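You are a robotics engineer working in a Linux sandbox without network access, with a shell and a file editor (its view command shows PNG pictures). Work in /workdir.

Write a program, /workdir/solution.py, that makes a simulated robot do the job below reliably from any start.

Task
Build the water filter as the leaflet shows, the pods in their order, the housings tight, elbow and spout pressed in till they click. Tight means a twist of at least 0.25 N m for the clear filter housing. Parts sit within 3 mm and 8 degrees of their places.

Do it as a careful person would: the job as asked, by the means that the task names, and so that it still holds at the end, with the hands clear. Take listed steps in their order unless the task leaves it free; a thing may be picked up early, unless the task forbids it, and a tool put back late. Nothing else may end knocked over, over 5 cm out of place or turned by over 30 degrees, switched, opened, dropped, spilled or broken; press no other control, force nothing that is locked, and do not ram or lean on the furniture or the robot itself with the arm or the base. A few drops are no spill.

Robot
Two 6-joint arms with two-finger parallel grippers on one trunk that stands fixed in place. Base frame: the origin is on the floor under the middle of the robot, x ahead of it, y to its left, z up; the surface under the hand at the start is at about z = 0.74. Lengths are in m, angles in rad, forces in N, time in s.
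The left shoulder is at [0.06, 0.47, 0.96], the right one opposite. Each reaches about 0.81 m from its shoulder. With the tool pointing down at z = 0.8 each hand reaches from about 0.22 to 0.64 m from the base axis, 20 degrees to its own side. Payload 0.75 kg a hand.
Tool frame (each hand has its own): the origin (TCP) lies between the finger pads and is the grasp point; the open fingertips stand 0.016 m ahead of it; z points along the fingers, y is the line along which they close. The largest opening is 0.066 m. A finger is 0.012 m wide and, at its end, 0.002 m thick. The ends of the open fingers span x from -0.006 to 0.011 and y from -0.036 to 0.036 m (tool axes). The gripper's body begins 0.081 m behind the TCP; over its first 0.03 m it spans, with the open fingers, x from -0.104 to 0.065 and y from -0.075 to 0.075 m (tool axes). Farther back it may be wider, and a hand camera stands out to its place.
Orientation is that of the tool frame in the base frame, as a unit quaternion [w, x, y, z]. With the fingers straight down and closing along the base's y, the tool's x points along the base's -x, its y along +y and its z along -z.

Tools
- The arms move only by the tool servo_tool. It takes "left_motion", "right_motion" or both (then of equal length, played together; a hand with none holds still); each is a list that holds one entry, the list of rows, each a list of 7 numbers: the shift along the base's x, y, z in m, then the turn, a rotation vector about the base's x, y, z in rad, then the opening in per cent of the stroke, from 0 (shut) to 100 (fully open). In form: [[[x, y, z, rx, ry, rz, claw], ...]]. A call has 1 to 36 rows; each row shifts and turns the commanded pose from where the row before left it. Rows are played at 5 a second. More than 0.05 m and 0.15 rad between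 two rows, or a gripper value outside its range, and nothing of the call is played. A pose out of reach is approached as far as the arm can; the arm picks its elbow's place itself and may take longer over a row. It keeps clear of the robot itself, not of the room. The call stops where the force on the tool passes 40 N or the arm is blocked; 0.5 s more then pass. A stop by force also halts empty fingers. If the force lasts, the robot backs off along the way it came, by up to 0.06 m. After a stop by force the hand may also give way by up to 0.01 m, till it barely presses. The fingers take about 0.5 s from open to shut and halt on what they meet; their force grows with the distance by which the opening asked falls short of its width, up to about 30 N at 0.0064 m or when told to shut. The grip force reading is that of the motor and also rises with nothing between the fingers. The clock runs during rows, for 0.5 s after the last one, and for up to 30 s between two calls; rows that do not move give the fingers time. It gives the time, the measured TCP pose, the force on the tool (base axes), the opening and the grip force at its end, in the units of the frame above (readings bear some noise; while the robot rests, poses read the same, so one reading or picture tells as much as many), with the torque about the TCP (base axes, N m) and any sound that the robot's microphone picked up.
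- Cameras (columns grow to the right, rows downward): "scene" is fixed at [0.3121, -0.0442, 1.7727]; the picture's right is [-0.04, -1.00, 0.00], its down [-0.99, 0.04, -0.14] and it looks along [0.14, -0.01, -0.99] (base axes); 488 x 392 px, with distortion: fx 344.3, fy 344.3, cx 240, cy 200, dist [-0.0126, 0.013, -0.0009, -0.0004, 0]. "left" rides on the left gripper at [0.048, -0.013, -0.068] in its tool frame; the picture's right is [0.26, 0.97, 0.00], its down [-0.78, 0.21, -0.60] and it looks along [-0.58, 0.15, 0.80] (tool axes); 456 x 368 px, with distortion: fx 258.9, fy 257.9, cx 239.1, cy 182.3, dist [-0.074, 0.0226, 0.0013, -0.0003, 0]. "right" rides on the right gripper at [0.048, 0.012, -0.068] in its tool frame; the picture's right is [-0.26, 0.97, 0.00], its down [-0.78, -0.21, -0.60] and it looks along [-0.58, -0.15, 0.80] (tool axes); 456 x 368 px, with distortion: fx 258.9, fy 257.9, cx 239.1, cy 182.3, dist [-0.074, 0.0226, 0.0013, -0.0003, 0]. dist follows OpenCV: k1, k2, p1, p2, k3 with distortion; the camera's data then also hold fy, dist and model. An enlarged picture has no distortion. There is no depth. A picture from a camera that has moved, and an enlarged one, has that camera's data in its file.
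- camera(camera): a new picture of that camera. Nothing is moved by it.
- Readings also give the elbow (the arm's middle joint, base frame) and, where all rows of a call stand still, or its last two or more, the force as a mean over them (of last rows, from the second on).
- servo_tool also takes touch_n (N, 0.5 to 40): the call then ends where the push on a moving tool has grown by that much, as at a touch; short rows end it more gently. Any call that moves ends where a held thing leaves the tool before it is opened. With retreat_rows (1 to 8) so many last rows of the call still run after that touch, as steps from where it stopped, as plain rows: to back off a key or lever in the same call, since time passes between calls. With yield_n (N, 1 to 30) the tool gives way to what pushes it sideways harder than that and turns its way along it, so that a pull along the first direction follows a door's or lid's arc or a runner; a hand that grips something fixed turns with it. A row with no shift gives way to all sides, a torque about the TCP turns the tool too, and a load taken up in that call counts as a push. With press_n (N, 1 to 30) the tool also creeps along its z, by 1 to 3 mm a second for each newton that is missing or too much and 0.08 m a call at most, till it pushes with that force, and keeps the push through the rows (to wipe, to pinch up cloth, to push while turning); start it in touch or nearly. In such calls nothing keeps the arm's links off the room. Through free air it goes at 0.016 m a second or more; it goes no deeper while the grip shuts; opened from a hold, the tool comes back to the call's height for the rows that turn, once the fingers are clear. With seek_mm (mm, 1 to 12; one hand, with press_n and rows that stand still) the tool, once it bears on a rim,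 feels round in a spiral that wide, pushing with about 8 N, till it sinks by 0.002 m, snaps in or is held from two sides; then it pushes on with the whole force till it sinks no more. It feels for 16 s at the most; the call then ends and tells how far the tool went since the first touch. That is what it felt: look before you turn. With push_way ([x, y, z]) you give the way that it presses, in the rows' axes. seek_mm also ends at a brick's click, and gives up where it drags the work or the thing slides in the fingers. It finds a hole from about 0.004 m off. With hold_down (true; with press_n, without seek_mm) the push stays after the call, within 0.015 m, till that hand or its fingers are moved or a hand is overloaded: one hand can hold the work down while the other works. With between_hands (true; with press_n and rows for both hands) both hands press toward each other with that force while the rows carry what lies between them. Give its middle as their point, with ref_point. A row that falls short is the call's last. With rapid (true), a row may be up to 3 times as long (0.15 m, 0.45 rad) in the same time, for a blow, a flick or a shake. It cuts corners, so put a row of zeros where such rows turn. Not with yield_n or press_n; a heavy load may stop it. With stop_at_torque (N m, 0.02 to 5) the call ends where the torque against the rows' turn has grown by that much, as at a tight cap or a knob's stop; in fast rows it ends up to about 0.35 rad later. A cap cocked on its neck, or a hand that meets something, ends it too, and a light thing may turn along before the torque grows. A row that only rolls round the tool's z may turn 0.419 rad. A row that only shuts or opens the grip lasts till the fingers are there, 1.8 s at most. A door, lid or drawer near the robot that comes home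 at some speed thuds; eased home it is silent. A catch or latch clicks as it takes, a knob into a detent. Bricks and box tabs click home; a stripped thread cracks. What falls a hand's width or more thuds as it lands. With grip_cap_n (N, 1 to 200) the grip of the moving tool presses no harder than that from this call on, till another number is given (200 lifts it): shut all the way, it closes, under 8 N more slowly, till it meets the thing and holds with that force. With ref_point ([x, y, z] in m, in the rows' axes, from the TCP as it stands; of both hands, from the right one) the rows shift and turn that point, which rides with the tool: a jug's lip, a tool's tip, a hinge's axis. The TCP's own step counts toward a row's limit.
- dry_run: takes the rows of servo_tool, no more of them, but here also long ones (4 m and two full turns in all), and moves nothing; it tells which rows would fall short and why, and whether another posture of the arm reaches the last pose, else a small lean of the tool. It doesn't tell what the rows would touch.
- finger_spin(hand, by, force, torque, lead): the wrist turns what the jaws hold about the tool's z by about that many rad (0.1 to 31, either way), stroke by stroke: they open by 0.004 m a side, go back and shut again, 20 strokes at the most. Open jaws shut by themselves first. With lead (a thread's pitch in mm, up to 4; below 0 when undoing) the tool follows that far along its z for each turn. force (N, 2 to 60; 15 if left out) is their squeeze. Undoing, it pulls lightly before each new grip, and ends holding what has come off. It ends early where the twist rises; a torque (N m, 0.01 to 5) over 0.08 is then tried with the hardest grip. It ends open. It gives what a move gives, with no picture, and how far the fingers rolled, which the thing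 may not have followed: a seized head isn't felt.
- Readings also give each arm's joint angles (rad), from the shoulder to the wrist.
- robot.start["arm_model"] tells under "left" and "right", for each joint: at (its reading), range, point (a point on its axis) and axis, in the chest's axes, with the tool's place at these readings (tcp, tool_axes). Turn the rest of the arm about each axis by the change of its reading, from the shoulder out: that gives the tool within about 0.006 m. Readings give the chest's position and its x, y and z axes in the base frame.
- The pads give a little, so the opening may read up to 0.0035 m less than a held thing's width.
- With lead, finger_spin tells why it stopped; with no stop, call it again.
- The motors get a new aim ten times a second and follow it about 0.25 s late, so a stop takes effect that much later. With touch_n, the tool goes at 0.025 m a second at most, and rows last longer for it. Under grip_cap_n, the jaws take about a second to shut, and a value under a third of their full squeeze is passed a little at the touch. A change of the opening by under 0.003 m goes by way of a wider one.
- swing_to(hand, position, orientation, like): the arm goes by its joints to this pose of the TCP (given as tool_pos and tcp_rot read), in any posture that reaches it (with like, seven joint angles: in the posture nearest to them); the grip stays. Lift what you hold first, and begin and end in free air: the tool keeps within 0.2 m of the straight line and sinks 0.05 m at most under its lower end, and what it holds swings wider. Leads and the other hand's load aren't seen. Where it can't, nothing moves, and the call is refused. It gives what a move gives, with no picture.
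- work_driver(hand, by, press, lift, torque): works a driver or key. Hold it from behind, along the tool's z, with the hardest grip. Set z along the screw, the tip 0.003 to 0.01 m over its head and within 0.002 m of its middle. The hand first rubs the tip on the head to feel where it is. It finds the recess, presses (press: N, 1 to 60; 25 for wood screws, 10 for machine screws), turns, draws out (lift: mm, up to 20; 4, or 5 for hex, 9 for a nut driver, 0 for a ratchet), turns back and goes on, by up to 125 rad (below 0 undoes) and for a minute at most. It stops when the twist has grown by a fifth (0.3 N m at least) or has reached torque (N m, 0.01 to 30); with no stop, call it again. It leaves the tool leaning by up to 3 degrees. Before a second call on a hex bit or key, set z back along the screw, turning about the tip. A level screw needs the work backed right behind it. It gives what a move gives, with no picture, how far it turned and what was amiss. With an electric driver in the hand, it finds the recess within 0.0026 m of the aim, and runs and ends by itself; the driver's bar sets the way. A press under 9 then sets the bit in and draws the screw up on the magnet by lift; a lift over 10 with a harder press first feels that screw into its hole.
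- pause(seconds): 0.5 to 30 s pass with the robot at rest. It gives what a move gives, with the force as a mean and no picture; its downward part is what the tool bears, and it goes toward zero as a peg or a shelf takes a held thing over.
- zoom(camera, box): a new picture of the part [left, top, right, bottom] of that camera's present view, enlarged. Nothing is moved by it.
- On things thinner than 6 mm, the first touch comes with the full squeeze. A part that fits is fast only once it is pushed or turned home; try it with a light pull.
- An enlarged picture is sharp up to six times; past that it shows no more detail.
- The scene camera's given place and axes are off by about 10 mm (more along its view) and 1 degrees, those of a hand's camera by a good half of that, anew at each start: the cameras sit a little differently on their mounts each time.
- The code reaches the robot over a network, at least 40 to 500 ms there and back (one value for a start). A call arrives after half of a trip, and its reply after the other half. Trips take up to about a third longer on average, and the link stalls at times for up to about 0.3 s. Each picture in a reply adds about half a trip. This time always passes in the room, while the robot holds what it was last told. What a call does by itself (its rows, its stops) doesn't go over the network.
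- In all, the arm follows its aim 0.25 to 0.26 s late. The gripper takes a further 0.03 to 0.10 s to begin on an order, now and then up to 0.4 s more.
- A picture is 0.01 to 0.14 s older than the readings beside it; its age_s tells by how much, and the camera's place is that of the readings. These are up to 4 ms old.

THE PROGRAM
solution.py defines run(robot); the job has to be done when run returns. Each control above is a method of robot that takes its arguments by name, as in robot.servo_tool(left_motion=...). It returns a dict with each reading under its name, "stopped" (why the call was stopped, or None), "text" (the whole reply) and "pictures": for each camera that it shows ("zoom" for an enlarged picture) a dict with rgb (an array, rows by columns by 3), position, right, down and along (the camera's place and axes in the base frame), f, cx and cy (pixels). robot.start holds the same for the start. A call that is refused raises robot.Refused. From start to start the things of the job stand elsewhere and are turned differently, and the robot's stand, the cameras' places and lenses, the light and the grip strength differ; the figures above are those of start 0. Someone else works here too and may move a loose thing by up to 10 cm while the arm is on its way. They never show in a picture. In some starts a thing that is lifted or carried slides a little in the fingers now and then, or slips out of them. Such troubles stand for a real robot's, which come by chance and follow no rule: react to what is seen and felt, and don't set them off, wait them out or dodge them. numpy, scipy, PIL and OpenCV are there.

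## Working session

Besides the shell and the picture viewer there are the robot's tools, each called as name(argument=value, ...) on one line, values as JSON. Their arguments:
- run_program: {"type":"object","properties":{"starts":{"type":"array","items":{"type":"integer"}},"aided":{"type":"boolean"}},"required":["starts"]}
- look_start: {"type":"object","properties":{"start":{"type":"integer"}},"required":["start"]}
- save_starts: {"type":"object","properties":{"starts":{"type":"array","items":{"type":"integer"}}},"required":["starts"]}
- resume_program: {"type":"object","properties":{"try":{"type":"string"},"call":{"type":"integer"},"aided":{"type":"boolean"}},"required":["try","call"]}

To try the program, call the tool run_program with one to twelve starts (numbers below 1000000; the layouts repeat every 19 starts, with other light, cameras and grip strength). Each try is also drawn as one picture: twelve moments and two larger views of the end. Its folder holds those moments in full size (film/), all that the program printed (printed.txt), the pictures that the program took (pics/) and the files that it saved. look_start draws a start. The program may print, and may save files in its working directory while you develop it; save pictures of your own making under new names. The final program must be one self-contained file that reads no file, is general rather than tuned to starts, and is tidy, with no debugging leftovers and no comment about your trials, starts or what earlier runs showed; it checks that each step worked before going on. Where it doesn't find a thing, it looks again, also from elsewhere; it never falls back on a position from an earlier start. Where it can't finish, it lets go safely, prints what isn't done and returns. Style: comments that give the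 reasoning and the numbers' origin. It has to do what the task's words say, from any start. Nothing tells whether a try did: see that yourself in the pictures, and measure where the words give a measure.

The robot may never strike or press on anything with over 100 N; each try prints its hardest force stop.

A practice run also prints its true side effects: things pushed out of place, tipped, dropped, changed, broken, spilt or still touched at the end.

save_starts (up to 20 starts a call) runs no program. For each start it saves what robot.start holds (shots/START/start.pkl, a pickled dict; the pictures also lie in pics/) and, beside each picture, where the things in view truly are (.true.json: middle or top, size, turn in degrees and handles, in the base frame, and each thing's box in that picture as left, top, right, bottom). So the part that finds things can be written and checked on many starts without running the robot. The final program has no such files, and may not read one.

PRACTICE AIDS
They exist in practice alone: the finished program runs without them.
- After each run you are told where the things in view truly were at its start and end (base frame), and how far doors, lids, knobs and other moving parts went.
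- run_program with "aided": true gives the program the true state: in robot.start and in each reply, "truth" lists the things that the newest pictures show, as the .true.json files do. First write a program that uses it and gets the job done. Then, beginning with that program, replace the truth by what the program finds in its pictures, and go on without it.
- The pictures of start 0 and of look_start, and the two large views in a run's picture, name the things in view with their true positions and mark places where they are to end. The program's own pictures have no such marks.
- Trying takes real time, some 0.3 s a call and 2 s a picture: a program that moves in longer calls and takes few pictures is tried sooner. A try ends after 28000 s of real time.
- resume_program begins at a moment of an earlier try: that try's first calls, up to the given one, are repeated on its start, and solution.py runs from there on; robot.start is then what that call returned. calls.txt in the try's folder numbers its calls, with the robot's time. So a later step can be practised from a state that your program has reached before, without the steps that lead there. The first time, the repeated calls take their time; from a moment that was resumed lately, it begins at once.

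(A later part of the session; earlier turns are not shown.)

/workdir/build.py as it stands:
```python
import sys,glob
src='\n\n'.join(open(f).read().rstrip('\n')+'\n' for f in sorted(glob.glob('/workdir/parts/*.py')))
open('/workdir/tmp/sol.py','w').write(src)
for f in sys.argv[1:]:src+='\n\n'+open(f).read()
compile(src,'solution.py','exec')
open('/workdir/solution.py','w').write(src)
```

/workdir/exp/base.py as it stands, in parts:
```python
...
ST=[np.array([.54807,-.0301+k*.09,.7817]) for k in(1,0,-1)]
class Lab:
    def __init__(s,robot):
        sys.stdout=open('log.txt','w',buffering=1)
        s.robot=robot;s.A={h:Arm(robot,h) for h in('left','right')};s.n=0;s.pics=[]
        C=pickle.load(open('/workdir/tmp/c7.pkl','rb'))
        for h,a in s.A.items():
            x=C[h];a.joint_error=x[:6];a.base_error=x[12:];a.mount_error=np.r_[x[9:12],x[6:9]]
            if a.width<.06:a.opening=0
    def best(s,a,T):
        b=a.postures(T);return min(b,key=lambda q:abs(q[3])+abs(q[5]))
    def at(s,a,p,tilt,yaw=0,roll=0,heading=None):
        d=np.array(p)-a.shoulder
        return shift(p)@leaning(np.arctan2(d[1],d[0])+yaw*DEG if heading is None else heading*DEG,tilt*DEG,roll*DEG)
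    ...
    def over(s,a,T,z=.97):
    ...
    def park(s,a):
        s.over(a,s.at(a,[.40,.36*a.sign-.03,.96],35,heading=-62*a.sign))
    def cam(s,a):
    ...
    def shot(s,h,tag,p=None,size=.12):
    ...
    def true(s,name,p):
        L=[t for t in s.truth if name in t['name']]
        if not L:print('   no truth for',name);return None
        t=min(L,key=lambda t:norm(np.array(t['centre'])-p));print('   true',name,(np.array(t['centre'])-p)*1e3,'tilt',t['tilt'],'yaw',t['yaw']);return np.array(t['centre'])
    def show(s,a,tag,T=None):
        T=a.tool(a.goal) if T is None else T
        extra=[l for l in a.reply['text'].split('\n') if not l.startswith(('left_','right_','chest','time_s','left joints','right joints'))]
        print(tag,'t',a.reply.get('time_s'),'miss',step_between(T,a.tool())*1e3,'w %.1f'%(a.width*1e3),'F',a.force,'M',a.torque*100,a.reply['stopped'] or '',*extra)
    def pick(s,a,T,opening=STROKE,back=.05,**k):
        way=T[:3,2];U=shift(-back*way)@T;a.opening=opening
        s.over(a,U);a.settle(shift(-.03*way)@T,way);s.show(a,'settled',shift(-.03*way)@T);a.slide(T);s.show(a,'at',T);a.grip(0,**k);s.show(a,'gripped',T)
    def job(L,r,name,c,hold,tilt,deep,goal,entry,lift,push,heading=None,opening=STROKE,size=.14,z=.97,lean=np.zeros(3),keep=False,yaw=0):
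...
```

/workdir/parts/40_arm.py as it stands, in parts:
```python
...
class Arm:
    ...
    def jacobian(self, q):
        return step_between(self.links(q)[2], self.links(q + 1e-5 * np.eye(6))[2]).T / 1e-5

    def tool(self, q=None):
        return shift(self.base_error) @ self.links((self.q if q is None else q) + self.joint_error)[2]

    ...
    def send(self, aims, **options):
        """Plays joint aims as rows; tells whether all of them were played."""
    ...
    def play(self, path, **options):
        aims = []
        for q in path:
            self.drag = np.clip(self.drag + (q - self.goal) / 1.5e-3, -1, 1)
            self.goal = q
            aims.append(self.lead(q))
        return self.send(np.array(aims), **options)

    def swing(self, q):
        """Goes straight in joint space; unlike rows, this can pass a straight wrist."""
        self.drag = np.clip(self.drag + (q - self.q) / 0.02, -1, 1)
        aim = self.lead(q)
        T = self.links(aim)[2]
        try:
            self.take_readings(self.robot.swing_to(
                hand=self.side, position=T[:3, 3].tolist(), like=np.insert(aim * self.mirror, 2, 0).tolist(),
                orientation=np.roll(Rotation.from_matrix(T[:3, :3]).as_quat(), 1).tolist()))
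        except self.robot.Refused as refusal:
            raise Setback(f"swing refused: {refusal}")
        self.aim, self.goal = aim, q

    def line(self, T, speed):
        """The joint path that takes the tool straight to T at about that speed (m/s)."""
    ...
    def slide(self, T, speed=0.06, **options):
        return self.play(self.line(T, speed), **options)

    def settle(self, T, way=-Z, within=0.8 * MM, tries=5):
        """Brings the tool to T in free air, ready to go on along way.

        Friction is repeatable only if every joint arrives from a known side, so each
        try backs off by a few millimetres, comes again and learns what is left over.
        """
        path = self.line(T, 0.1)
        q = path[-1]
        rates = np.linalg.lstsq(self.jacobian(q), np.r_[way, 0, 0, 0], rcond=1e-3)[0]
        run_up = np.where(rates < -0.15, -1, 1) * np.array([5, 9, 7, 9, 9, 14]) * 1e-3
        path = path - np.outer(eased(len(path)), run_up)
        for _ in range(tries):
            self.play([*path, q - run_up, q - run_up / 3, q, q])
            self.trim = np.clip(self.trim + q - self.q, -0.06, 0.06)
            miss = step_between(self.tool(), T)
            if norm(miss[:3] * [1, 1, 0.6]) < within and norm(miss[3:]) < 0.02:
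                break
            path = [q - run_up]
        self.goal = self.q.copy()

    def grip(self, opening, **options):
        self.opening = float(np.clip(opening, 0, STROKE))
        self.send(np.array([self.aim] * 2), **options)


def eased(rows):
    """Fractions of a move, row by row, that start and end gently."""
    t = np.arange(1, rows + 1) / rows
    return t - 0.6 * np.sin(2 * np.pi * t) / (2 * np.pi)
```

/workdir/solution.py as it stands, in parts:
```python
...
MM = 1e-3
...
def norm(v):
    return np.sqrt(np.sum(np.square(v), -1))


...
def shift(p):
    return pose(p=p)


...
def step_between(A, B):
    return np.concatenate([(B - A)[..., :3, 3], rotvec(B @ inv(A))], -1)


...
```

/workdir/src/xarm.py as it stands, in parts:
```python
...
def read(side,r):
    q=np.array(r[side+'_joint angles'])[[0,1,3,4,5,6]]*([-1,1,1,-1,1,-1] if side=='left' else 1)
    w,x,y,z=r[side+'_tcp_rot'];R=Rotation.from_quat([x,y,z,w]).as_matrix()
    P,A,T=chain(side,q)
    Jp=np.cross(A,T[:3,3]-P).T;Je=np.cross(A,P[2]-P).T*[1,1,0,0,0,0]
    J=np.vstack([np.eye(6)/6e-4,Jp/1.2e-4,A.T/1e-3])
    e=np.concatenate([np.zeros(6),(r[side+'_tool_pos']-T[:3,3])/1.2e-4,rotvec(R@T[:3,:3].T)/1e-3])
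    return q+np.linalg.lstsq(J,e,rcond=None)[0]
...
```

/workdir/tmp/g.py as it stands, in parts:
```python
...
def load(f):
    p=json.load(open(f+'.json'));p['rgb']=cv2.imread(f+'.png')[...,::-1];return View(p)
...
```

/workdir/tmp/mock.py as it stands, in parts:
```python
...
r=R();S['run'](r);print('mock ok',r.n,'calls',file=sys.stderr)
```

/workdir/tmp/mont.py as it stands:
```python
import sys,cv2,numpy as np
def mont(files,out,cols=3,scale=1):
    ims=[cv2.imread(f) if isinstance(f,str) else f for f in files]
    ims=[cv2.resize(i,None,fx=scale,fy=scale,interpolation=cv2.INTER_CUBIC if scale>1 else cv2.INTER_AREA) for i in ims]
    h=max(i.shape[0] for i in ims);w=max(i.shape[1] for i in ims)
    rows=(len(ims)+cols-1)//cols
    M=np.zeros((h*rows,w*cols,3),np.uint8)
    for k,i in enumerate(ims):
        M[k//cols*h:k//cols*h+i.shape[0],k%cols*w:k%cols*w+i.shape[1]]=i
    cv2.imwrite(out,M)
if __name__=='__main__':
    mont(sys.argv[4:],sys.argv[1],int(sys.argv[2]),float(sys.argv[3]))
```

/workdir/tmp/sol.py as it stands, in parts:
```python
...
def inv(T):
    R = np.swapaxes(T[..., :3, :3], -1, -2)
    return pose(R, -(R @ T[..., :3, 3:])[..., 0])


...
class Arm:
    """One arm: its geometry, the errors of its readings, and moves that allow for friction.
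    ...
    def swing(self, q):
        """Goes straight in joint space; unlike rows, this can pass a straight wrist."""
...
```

```bash
cd /workdir
python - <<'E'
s=open('parts/40_arm.py').read()
a=s.index('    def settle(');b=s.index('    def grip(')
s=s[:a]+'''    def settle(self, T, way=-Z, within=1.0 * MM, tries=5):
        """Brings the tool to T in free air, ready to go on along way.

        Friction is repeatable only if every joint arrives from a known side, so each
        try backs off by a few millimetres, comes again and learns what is left over.
        """
        path = self.line(T, 0.1)
        q = path[-1]
        rates = np.linalg.lstsq(self.jacobian(q), np.r_[way, 0, 0, 0], rcond=1e-3)[0]
        run_up = np.where(rates < 0, -1, 1) * np.array([4, 7, 6, 8, 8, 12]) * 1e-3
        path = path - np.outer(eased(len(path)), run_up)
        for done in range(tries):
            self.play([*path, *(q - np.outer([1, 0.7, 0.35, 0, 0], run_up))])
            miss = step_between(self.tool(), T)
            if norm(miss[:3] - 0.7 * (miss[:3] @ way) * way) < within and norm(miss[3:]) < 0.025:
                break
            self.learn(1 / (1 + done))
            path = [q - run_up]
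        self.learn()

    def learn(self, share=1.0):
        """Takes the gap between goal and readings as part of the lead; for free air only."""
        gap = share * (self.goal - self.q)
        self.trim, self.goal = self.trim + gap, self.goal - gap

'''+s[b:]
s=s.replace('''        self.drag = np.clip(self.drag + (q - self.q) / 0.02, -1, 1)
''','''        self.drag, self.trim = np.clip(self.drag + (q - self.q) / 0.02, -1, 1), np.zeros(6)
''')
open('parts/40_arm.py','w').write(s)
s=open('exp/base.py').read()
s=s.replace("s.at(a,[.40,.36*a.sign-.03,.96],35,heading=-62*a.sign)","s.at(a,[.45,.33*a.sign-.03,.97],55,heading=-62*a.sign)")
s=s.replace("        extra=[","        s.D.append((tag,a.side,a.aim.copy(),a.q.copy(),a.force,a.torque));pickle.dump(s.D,open('D.pkl','wb'))\n        extra=[").replace("s.pics=[]","s.pics=[];s.D=[]")
s=s.replace("print('   no truth for',name);return None","print('   no truth for',name);return np.array(p)")
open('exp/base.py','w').write(s)
E
cat > exp/e2.py <<'E'
def run(robot):
    L=Lab(robot);l,r=L.A['left'],L.A['right'];L.park(l)
    S=ST[2]
    L.job(r,'tube',[.48,-.265,.8095],.03,30,.006,S+.0515*Z,.014,.04,[-.003],opening=.035,size=.18,z=1.0)
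    t=L.true('tube',S+.0515*Z);lean=2.1*(t-S)*[1,1,0]
    L.job(r,'white',[.454,-.207,.792],.025,30,.008,S+.054*Z,.089,.04,[-.004],size=.2,z=1.0,lean=lean)
    L.job(r,'cap',[.408,.05,.76],.003,30,.011,S+.102*Z,.009,.04,[-.004,-.01,-.016],size=.08,opening=.045)
    # elbow: look at its stem and put it back
    T=L.at(r,[.421,-.335,.794],20,heading=0)@shift([-.003,0,-.008]);L.pick(r,T,.04);r.slide(shift(.03*Z)@T);L.shot('right','elbow');r.slide(shift(.12*Z)@T);L.shot('left','elbow',[.421,-.335,.9],.06);r.slide(shift(.025*Z)@T);r.settle(shift(.02*Z)@T);r.slide(T);L.show(r,'back');r.grip(.04);r.slide(shift(.04*Z)@T)
    c=np.array([.528,-.335,.792]);T=L.at(r,c,38,heading=-90)@shift([-.003,0,-.008]);L.pick(r,T,.04)
    r.slide(shift(.04*Z)@T);L.show(r,'lifted');L.shot('right','spout')
    g=np.array([.548,-.1824,.7817+.016]);P=L.at(r,g,38,heading=90)@shift([-.003,0,-.008])
    L.over(r,shift(.05*Z)@P,.93);r.settle(shift(.022*Z)@P);L.show(r,'hover');L.shot('right','spout hover');L.shot('scene','hover',g,.2)
    r.slide(shift(.008*Z)@P,.03);L.show(r,'8',P);r.slide(P,.03);L.show(r,'0',P);L.shot('right','spout 0')
    K=np.array([100,265,227,78,50,40]);base=r.aim.copy();J=r.jacobian(r.q)
    for F in(3,6,9,12,15,18,22,26,0):
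        r.send(np.array([base+J[2]*-F/K]*3));L.show(r,'F%d'%F,P)
        if F in(9,26):L.shot('right','F%d'%F)
    r.send(np.array([base+J[2]*12/K]*3));L.show(r,'pull',P);r.send(np.array([base]*3))
    r.grip(.04);r.slide(shift(-.04*P[:3,2])@P);L.shot('right','left');L.shot('scene','left',g,.2)
E
python build.py exp/base.py exp/e2.py; python tmp/mock.py 2>&1 | tail
```

```text
mock ok 105 calls
```

run_program(starts=[0], aided=true)

```text
start 0: the program crashed; ended at 133 s after 109 calls; force stops 0; side effects: filter spout is still touched; picture: runs/017_start0/film.png
truly, at the start (base frame, m): red sealing ring middle [0.34, 0.17, 0.762], turned -90.0 degrees; steel core tube middle [0.48, -0.265, 0.809], turned -90.0 degrees; blue end cap middle [0.408, 0.05, 0.76], turned -2.0 degrees; red sealing ring middle [0.34, 0.08, 0.762], turned -90.0 degrees; steel core tube middle [0.533, -0.265, 0.809], turned -90.0 degrees; blue end cap middle [0.661, -0.091, 0.748], turned 107.0 degrees; red sealing ring middle [0.34, -0.01, 0.762], turned -90.0 degrees; steel core tube middle [0.586, -0.265, 0.809], turned -90.0 degrees; blue end cap middle [0.422, 0.187, 0.76], turned -47.0 degrees; white cartridge middle [0.454, -0.207, 0.792], turned -115.0 degrees; black cartridge middle [0.651, -0.282, 0.78], turned -22.0 degrees; orange mineral pod middle [0.415, -0.039, 0.762], turned -53.0 degrees; green mineral pod middle [0.411, -0.136, 0.762], turned 149.0 degrees; yellow mineral pod middle [0.401, -0.272, 0.762], turned 3.0 degrees; purple mineral pod middle [0.32, -0.266, 0.762], turned -38.0 degrees; clear filter housing middle [0.709, 0.08, 0.796], turned -21.0 degrees
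truly, at the end (base frame, m): red sealing ring middle [0.34, 0.17, 0.762], turned -90.0 degrees; blue end cap middle [0.549, -0.121, 0.884], turned -22.0 degrees; red sealing ring middle [0.34, 0.08, 0.762], turned -90.0 degrees; blue end cap middle [0.661, -0.091, 0.748], turned 107.0 degrees; red sealing ring middle [0.34, -0.01, 0.762], turned -90.0 degrees; blue end cap middle [0.422, 0.187, 0.76], turned -47.0 degrees; white cartridge middle [0.549, -0.12, 0.836], turned -113.0 degrees; black cartridge middle [0.651, -0.282, 0.78], turned -22.0 degrees; orange mineral pod middle [0.415, -0.039, 0.762], turned -53.0 degrees; green mineral pod middle [0.411, -0.136, 0.762], turned 149.0 degrees; yellow mineral pod middle [0.401, -0.272, 0.762], turned 3.0 degrees; purple mineral pod middle [0.32, -0.266, 0.762], turned -38.0 degrees; clear filter housing middle [0.709, 0.08, 0.796], turned -21.0 degrees; clear filter housing middle [0.528, 0.238, 0.808], turned 178.0 degrees; clear filter housing middle [0.711, 0.203, 0.795], turned -96.0 degrees; green inlet elbow middle [0.411, -0.335, 0.78], turned -89.0 degrees
Traceback (most recent call last):
  File "solution.py", line 230, in swing
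    self.take_readings(self.robot.swing_to(
                       ~~~~~~~~~~~~~~~~~~~^
Refused: it found no way there; nothing moved

During handling of the above exception, another exception occurred:

Traceback (most recent call last):
  File "solution.py", line 375, in run
    L.over(r,shift(.05*Z)@P,.93);r.settle(shift(.022*Z)@P);L.show(r,'hover');L.shot('right','spout hover');L.shot('scene','hover',g,.2)
    ~~~~~~^^^^^^^^^^^^^^^^^^^^^^
  File "solution.py", line 311, in over
    [a.swing(q) for q in(up(a.tool(a.goal)),up(T),s.best(a,T))]
     ~~~~~~~^^^
  File "solution.py", line 234, in swing
    raise Setback(f"swing refused: {refusal}")
<run_path>.Setback: swing refused: it found no way there; nothing moved
```

```bash
cd /workdir && rm -f tmp/a.png; d=$(ls -d runs/* | tail -1); tr -s ' ' < $d/log.txt | grep -v -e ^settled -e ^at; python tmp/mont.py tmp/a.png 6 0.66 $d/x*.png; tail -1 $d/calls.txt | cut -c1-200
```

```text
== tube
gripped t 15.7 miss [0.6 1.6 0.7 0.8 0.3 5.7] w 8.6 F [-6.1 -2.1 2.3] M [ 0. -5. -3.] 
lifted t 17.3 miss [ 0.1 1.1 2.9 3.3 -3.5 2.8] w 8.6 F [-0.6 -0.6 -4. ] M [ 4. -10. 2.] 
 true tube [-1.2 -0.2 -0.4] tilt 1 yaw -90.0
hover t 26.6 miss [-0.6 0.3 0.8 -1.1 -3.1 1.4] w 8.6 F [0.9 1.4 1.8] M [-6. 10. -5.] 
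 true tube [-1.1 0.1 -0.2] tilt 0 yaw -80.0
down 8 t 28.0 miss [-0.1 0.4 7.9 -0.7 -3.9 2.6] w 8.6 F [0.7 0.7 2.7] M [-3. 10. -4.] 
down 1 t 29.0 miss [ 0.2 0.4 1.1 -0.2 -3.5 3. ] w 8.6 F [0.5 1.8 1.9] M [-8. 13. -4.] 
down -3 t 30.0 miss [ 0.9 1. 0.9 5.7 -9.6 2.6] w 8.4 F [-1.6 0.9 5.3] M [-8. 17. 4.] 
 true tube [ 0.9 0.1 -0.2] tilt 0 yaw -79.0
open t 32.2 miss [ 1. 0.7 3.7 1.6 -0.2 4.2] w 22.2 F [ 0.3 -0.5 -3.5] M [-2. 10. 6.] 
 true tube [-0.1 0.1 -0.2] tilt 0 yaw -74.0
 true tube [-0.1 0.1 -0.2] tilt 0 yaw -74.0
== white
gripped t 46.2 miss [ 0.4 1.8 1.3 5.7 -2. 1.5] w 37.4 F [-3.3 -1.6 0.9] M [-6. 6. 1.] 
lifted t 47.8 miss [-1.3 2.1 2. 2.9 0.7 13.2] w 37.4 F [-0.8 0.4 -5. ] M [ 7. -7. 3.] 
 true white [-0.7 -0.3 -1. ] tilt 1 yaw -115.0
hover t 55.2 miss [-0.1 -0.2 0.1 -3.4 2.9 -5. ] w 37.4 F [0. 0.4 1.8] M [-4. 9. -2.] 
 true white [ 0.1 -1.1 -0.7] tilt 1 yaw -114.0
down 83 t 56.5 miss [ 0.6 0.9 84. 2.9 -2.9 -0.8] w 37.4 F [0. 2. 2.5] M [-7. 7. -6.] 
down 1 t 59.5 miss [ 0.6 0.6 2.5 3.8 -2.7 1.6] w 37.4 F [0.2 2. 1.7] M [-6. 8. -5.] 
down -4 t 60.5 miss [ 1. 1. 1.5 8.4 -6.6 0.7] w 37.4 F [-0.8 0.7 4.6] M [-11. 28. 1.] 
 true white [0.9 1.1 0.3] tilt 1 yaw -114.0
open t 62.5 miss [ 0.4 1. 2.1 5.4 -1.3 5.2] w 51.5 F [ 0.1 1. -4.1] M [ 6. -10. -3.] 
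 true white [ 0.9 -0.9 0.3] tilt 0 yaw -113.0
== cap
gripped t 74.2 miss [-0.1 -0. 0.1 2.9 -6.1 -3.1] w 19.0 F [-3.7 -5.9 2.1] M [-3. 1. 2.] 
lifted t 75.7 miss [-0.2 -0.1 -1.3 -0.6 -4.2 -2.1] w 19.0 F [ 0. 0.3 -4.4] M [10. -2. 3.] 
 true cap [1.1 0.1 0.3] tilt 1 yaw -2.0
hover t 84.6 miss [-0.5 -0.3 0.2 2.1 2.1 4.3] w 19.0 F [0.8 0.1 2.7] M [-5. 4. -4.] 
 true cap [-0.1 -0.9 0.3] tilt 0 yaw -22.0
down 3 t 86.0 miss [ 0.9 -1.1 2.7 1.2 -1.6 -3.1] w 19.0 F [1.2 0.4 2.4] M [-3. 12. 5.] 
down 1 t 86.9 miss [ 1.4 -0.9 0.7 0.9 -1.4 -3.3] w 19.0 F [ 1. -0.6 3.4] M [-5. 13. 7.] 
down -4 t 87.9 miss [ 2.3 0. -0.1 5.8 -8.9 -2.6] w 19.0 F [0.5 1.2 5.5] M [-10. 16. 3.] 
down -10 t 88.8 miss [ 3.9 1. -0.2 13.2 -19.6 -2.6] w 19.0 F [ 0.4 -0.3 8.1] M [-12. 13. 3.] 
down -16 t 89.8 miss [ 5.6 2.1 0.1 21.7 -31.4 -3. ] w 19.0 F [ 0.8 -0.3 10.7] M [-8. 11. 2.] 
 true cap [5.9 2.1 1.3] tilt 2 yaw -22.0
open t 92.3 miss [ 1.8 -0.3 2.5 -1.5 2.4 -3.2] w 33.1 F [-0.2 1.2 -3.2] M [-1. -3. 1.] 
 true cap [ 0.9 -0.9 0.3] tilt 0 yaw -22.0
gripped t 105.8 miss [ 0.7 -0. 0.5 1.4 -0.8 -1.8] w 18.6 F [-6.1 -1.6 3.1] M [ 5. 2. 11.] 
back t 117.0 miss [ 0. -0.3 0.6 -2.5 0.8 -4.1] w 18.6 F [ 1.3 -1.1 2.8] M [-7. 8. 0.] 
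gripped t 130.5 miss [ 0.7 2.1 11. 0.1 -11.1 -15.2] w 18.8 F [-5.4 0.4 16. ] M [ 86. -55. -7.] 
lifted t 132.1 miss [ 0.7 0.7 0. 4.3 -2.3 -2.9] w 18.6 F [-0.3 -0.3 -4. ] M [ 2. -12. 1.] 
108 133.1 s swing_to
```

View /workdir/tmp/a.png

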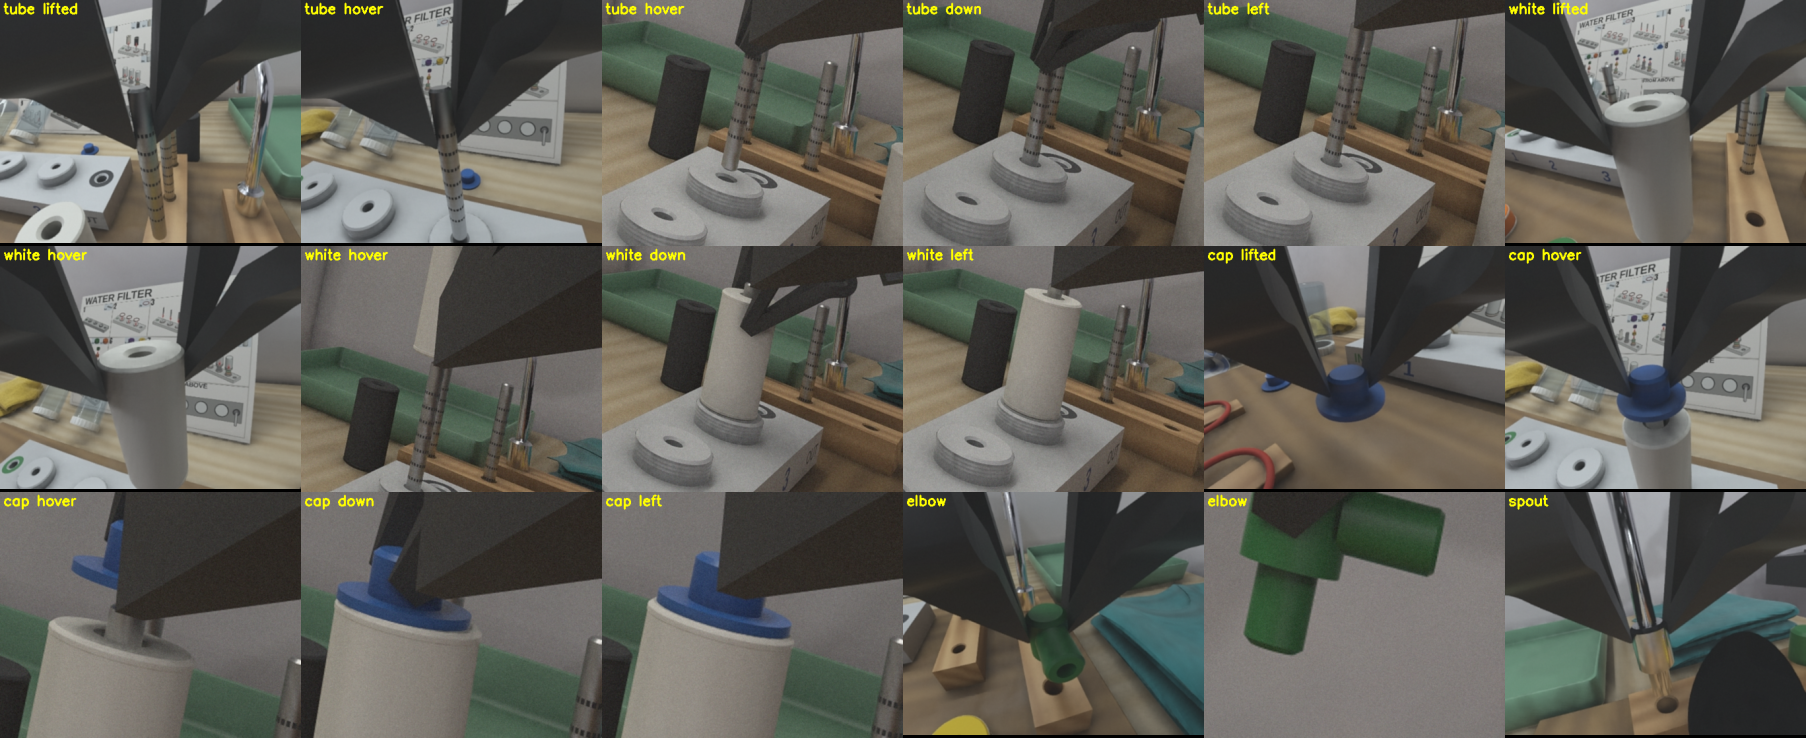

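```bash
cd /workdir && cat > exp/e2.py <<'E'
def run(robot):
    L=Lab(robot);l,r=L.A['left'],L.A['right']
    for h in(-90,0,90):r.swing(L.best(r,L.at(r,[.50,-.33,.93],0,heading=h)))
    g=np.array([.548,-.1824,.7817+.027]);P=L.at(r,g,38,heading=90)@shift([-.003,0,-.008])
    r.swing(L.best(r,shift(.12*Z)@P));r.swing(L.best(r,shift(.05*Z)@P))
    P=L.at(r,g,38,heading=20)@shift([-.003,0,-.008])
    r.swing(L.best(r,shift(.12*Z)@P));r.swing(L.best(r,shift(.05*Z)@P))
    r.settle(shift(.026*Z)@P);L.show(r,'hover');L.shot('right','spout hover');L.shot('scene','hover',g,.2)
    r.slide(shift(.012*Z)@P,.03);L.show(r,'12',P);r.slide(P,.03);L.show(r,'0',P);L.shot('right','spout 0')
    r.slide(shift(.004*Z)@P,.03);r.grip(.04);L.shot('right','open');P=shift(-.011*Z)@P;r.settle(shift(.003*Z)@P);r.grip(0)
    K=np.array([100,265,227,78,50,40]);base=r.aim.copy();J=r.jacobian(r.q)
    for F in(0,3,6,9,12,15,18,22,26,0):
        r.send(np.array([base+J[2]*-F/K]*3));L.show(r,'F%d'%F,P)
        if F in(9,26):L.shot('right','F%d'%F)
    r.send(np.array([base+J[2]*12/K]*3));L.show(r,'pull',P);r.send(np.array([base]*3))
    r.grip(.04);r.slide(shift(-.04*P[:3,2])@P);L.shot('right','left');L.shot('scene','left',g,.2);L.true('spout',g)
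E
sed -i '/heading=90)@shift/s/;P=.*//; 0,/    r.swing(L.best(r,shift(.12/{/    r.swing(L.best(r,shift(.12/d}' exp/e2.py; head -8 exp/e2.py | cut -c1-150
python build.py exp/base.py exp/e2.py; python tmp/mock.py 2>&1 | tail
```

```text
def run(robot):
    L=Lab(robot);l,r=L.A['left'],L.A['right']
    for h in(-90,0,90):r.swing(L.best(r,L.at(r,[.50,-.33,.93],0,heading=h)))
    g=np.array([.548,-.1824,.7817+.027])
    P=L.at(r,g,38,heading=20)@shift([-.003,0,-.008])
    r.swing(L.best(r,shift(.12*Z)@P));r.swing(L.best(r,shift(.05*Z)@P))
    r.settle(shift(.026*Z)@P);L.show(r,'hover');L.shot('right','spout hover');L.shot('scene','hover',g,.2)
    r.slide(shift(.012*Z)@P,.03);L.show(r,'12',P);r.slide(P,.03);L.show(r,'0',P);L.shot('right','spout 0')
mock ok 27 calls
```

resume_program(try="017_start0", call=108, aided=true)

```text
start 0: the program ran to its end; ended at 173 s after 38 calls; force stops 0; side effects: none; picture: runs/018_start0/film.png
truly, at the start (base frame, m): red sealing ring middle [0.34, 0.17, 0.762], turned -90.0 degrees; steel core tube middle [0.48, -0.265, 0.809], turned -90.0 degrees; blue end cap middle [0.408, 0.05, 0.76], turned -2.0 degrees; red sealing ring middle [0.34, 0.08, 0.762], turned -90.0 degrees; steel core tube middle [0.533, -0.265, 0.809], turned -90.0 degrees; blue end cap middle [0.661, -0.091, 0.748], turned 107.0 degrees; red sealing ring middle [0.34, -0.01, 0.762], turned -90.0 degrees; steel core tube middle [0.586, -0.265, 0.809], turned -90.0 degrees; blue end cap middle [0.422, 0.187, 0.76], turned -47.0 degrees; white cartridge middle [0.454, -0.207, 0.792], turned -115.0 degrees; black cartridge middle [0.651, -0.282, 0.78], turned -22.0 degrees; orange mineral pod middle [0.415, -0.039, 0.762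], turned -53.0 degrees; green mineral pod middle [0.411, -0.136, 0.762], turned 149.0 degrees; yellow mineral pod middle [0.401, -0.272, 0.762], turned 3.0 degrees; purple mineral pod middle [0.32, -0.266, 0.762], turned -38.0 degrees; clear filter housing middle [0.709, 0.08, 0.796], turned -21.0 degrees
truly, at the end (base frame, m): red sealing ring middle [0.34, 0.17, 0.762], turned -90.0 degrees; blue end cap middle [0.55, -0.12, 0.884], turned -18.0 degrees; red sealing ring middle [0.34, 0.08, 0.762], turned -90.0 degrees; steel core tube middle [0.533, -0.265, 0.809], turned -91.0 degrees; blue end cap middle [0.661, -0.091, 0.748], turned 107.0 degrees; red sealing ring middle [0.34, -0.01, 0.762], turned -90.0 degrees; steel core tube middle [0.587, -0.268, 0.81], turned -90.0 degrees; blue end cap middle [0.422, 0.187, 0.76], turned -47.0 degrees; white cartridge middle [0.549, -0.12, 0.836], turned -113.0 degrees; black cartridge middle [0.651, -0.282, 0.78], turned -22.0 degrees; orange mineral pod middle [0.415, -0.039, 0.762], turned -53.0 degrees; green mineral pod middle [0.411, -0.136, 0.762], turned 149.0 degrees; yellow mineral pod middle [0.401, -0.272, 0.762], turned 3.0 degrees; purple mineral pod middle [0.32, -0.266, 0.762], turned -38.0 degrees; clear filter housing middle [0.709, 0.08, 0.796], turned -21.0 degrees; clear filter housing middle [0.528, 0.238, 0.808], turned 178.0 degrees
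```

```bash
cd /workdir && rm -f tmp/a.png; d=$(ls -d runs/* | tail -1); tr -s ' ' < $d/log.txt | grep -v -e ^settled -e ^at; python tmp/mont.py tmp/a.png 4 0.8 $d/x*.png; tail -1 $d/calls.txt | cut -c1-200
```

```text
hover t 145.3 miss [0. 0. 0. 0. 0. 0.] w 18.6 F [0.7 0.1 2. ] M [-11. 9. -4.] 
12 t 147.1 miss [-0.7 1.9 12.9 0.1 -3.1 5.7] w 18.6 F [1.3 0.2 1.6] M [-4. 3. 3.] 
0 t 148.3 miss [ 0.3 1.6 5.6 1.1 -8.3 4.4] w 18.6 F [-2.3 -1.6 8.4] M [-12. 12. -4.] 
F0 t 157.1 miss [-1. 0.2 2.7 0. 2.9 4.3] w 18.6 F [-0.4 -0.2 3.2] M [-6. 3. -8.] 
F3 t 158.3 miss [-1.1 -0.2 2.4 -0.1 2. 3.9] w 18.6 F [ 0.5 -0.3 3.9] M [ 4. -12. -1.] 
F6 t 159.6 miss [-0.8 -0.1 1.9 -1.6 1.4 4.6] w 18.6 F [3.8 2.9 6. ] M [-7. 7. -4.] heard: snap
F9 t 160.7 miss [-0.5 -0.1 1.8 -2.4 1.2 2.7] w 18.6 F [2.6 1.8 8.8] M [ -5. -14. -8.] 
F12 t 162.0 miss [-0.5 -0.2 1.8 -2.3 1.1 2. ] w 18.6 F [ 4.9 2.7 10.7] M [ 1. -12. 3.] 
F15 t 163.1 miss [-0.3 -0.3 1.8 -2.8 0.3 1.5] w 18.6 F [ 5.7 3.6 14.2] M [ 0. -1. -7.] 
F18 t 164.3 miss [-1.3 -0.5 0.8 -2.8 5.3 -3.7] w 18.6 F [ 4.9 2.4 14.3] M [ 24. -22. 2.] 
F22 t 165.5 miss [ -3. -1.2 -2.6 -11.1 13. -1.8] w 18.6 F [ 5.8 3.8 15.7] M [ 27. -21. 3.] 
F26 t 166.7 miss [ -4.5 -1.6 -5.7 -15.7 16.7 -6.3] w 18.6 F [ 7.4 5.4 18.6] M [ 22. -1. -19.] heard: pop
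F0 t 168.1 miss [ -4.8 -1.1 -6. -13. 17.4 -1.9] w 18.6 F [-0.9 -0.6 -1.1] M [1. 0. 0.] 
pull t 169.3 miss [-4.1 -0.5 -5.2 -6.8 16.4 3.7] w 18.6 F [-2.6 -2.4 -4.6] M [-20. 15. -8.] 
 no truth for spout
146 173.4 s zoom
```

View /workdir/tmp/a.png

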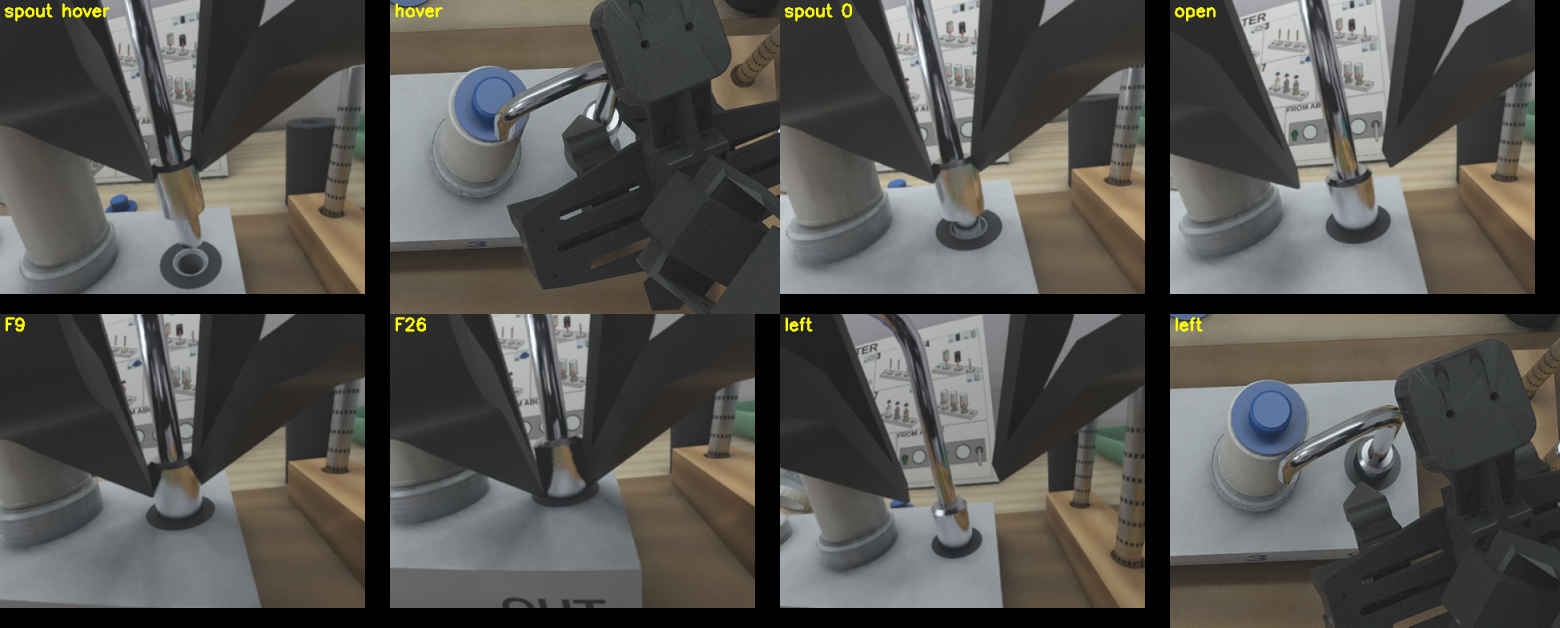

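```bash
cd /workdir
cat > tmp/k.py <<'E'
import sys,pickle;sys.path.insert(0,'tmp')
from sol import *
class R:start=pickle.load(open('shots/0/start.pkl','rb'))
a=Arm(R,'right');A=[];B=[]
for f in('017','018'):
    D=pickle.load(open(f'runs/{f}_start0/D.pkl','rb'))
    for p,n in zip(D,D[1:]):
        if np.abs(p[3]-n[3]).max()>.15:continue
        du=(n[2]-n[3])-(p[2]-p[3]);Ji=np.linalg.inv(a.jacobian(n[3]).T)
        A.append(-Ji*du);B.append(np.r_[n[4]-p[4],n[5]-p[5]])
A=np.array(A);B=np.array(B);w=np.array([1,1,1,8,8,12])
for sl in(slice(0,3),slice(0,6)):
    s=least_squares(lambda k:((A@k-B)*w)[:,sl].ravel(),np.ones(6)*50,loss='soft_l1');print(s.x.round(),np.sqrt(np.diag(np.linalg.inv(s.jac.T@s.jac))).round(),np.std(A@s.x-B,0).round(2))
D=pickle.load(open('runs/017_start0/D.pkl','rb'))+pickle.load(open('runs/018_start0/D.pkl','rb'))
for d in D:
    if d[0].startswith(('down -','F')):print(d[0],((d[2]-d[3])*1e3).round(1),(a.jacobian(d[3])[2]*1e3).round(),d[4])
E
python tmp/k.py
```

```text
[ 55.  89.  83. -20. -67.  11.] [34.  9.  7. 14. 14. 10.] [1.69 1.5  3.66 0.77 1.07 0.43]
[-4. 27. 18. -1. -7.  1.] [15.  5.  5.  2.  2.  2.] [2.85 1.65 5.23 0.21 0.2  0.1 ]
down -3 [-7.6 -1.3 -6.8  5.5  3.5 -5. ] [  -0. -602. -372.    2.  -96.    0.] [-1.6  0.9  5.3]
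down -4 [-6.  -2.9 -0.9  0.5 -5.9 -5.4] [   0. -601. -372.    2.  -96.    0.] [-0.8  0.7  4.6]
down -4 [ 0.9 -1.8 -4.2 -3.6  0.9  7. ] [   0. -600. -379.    2.  -96.    0.] [0.5 1.2 5.5]
down -10 [ 1.   5.  -0.3 -3.3  3.3  6.8] [   0. -602. -380.    1.  -98.    0.] [ 0.4 -0.3  8.1]
down -16 [ 1.2 13.1  2.3 -3.1  7.2  6.4] [   0. -604. -383.    1. -101.    0.] [ 0.8 -0.3 10.7]
F0 [  4.3  -8.4  -1.8 -21.2  -2.7  23.2] [   0. -564. -339.  -23.  -82.    0.] [-0.4 -0.2  3.2]
F3 [  4.5  -2.    0.6 -11.4   4.2  14.2] [   0. -564. -338.  -23.  -82.    0.] [ 0.5 -0.3  3.9]
F6 [ 4.4  2.7  6.4 -7.2  8.8 12.5] [   0. -564. -338.  -23.  -81.    0.] [3.8 2.9 6. ]
F9 [ 4.   7.8 12.9 -2.4 11.6  7.5] [   0. -565. -338.  -23.  -81.    0.] [2.6 1.8 8.8]
F12 [ 4.  14.2 17.2  0.7 16.5  4.7] [   0. -565. -338.  -23.  -81.    0.] [ 4.9  2.7 10.7]
F15 [ 4.  20.5 21.6  6.2 21.3  0.2] [   0. -565. -338.  -24.  -80.    0.] [ 5.7  3.6 14.2]
F18 [ 2.7 26.2 25.6  3.4 22.  -2.6] [   0. -564. -337.  -24.  -80.    0.] [ 4.9  2.4 14.3]
F22 [ 1.6 30.2 30.9 -2.6 23.3  7.4] [   0. -562. -334.  -24.  -79.    0.] [ 5.8  3.8 15.7]
F26 [ -1.3  34.4  34.5  18.4  26.8 -16.8] [   0. -560. -332.  -25.  -75.    0.] [ 7.4  5.4 18.6]
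F0 [ -0.6 -21.   -5.8   0.3 -10.9  -4.4] [  -0. -560. -332.  -24.  -77.    0.] [-0.9 -0.6 -1.1]
```

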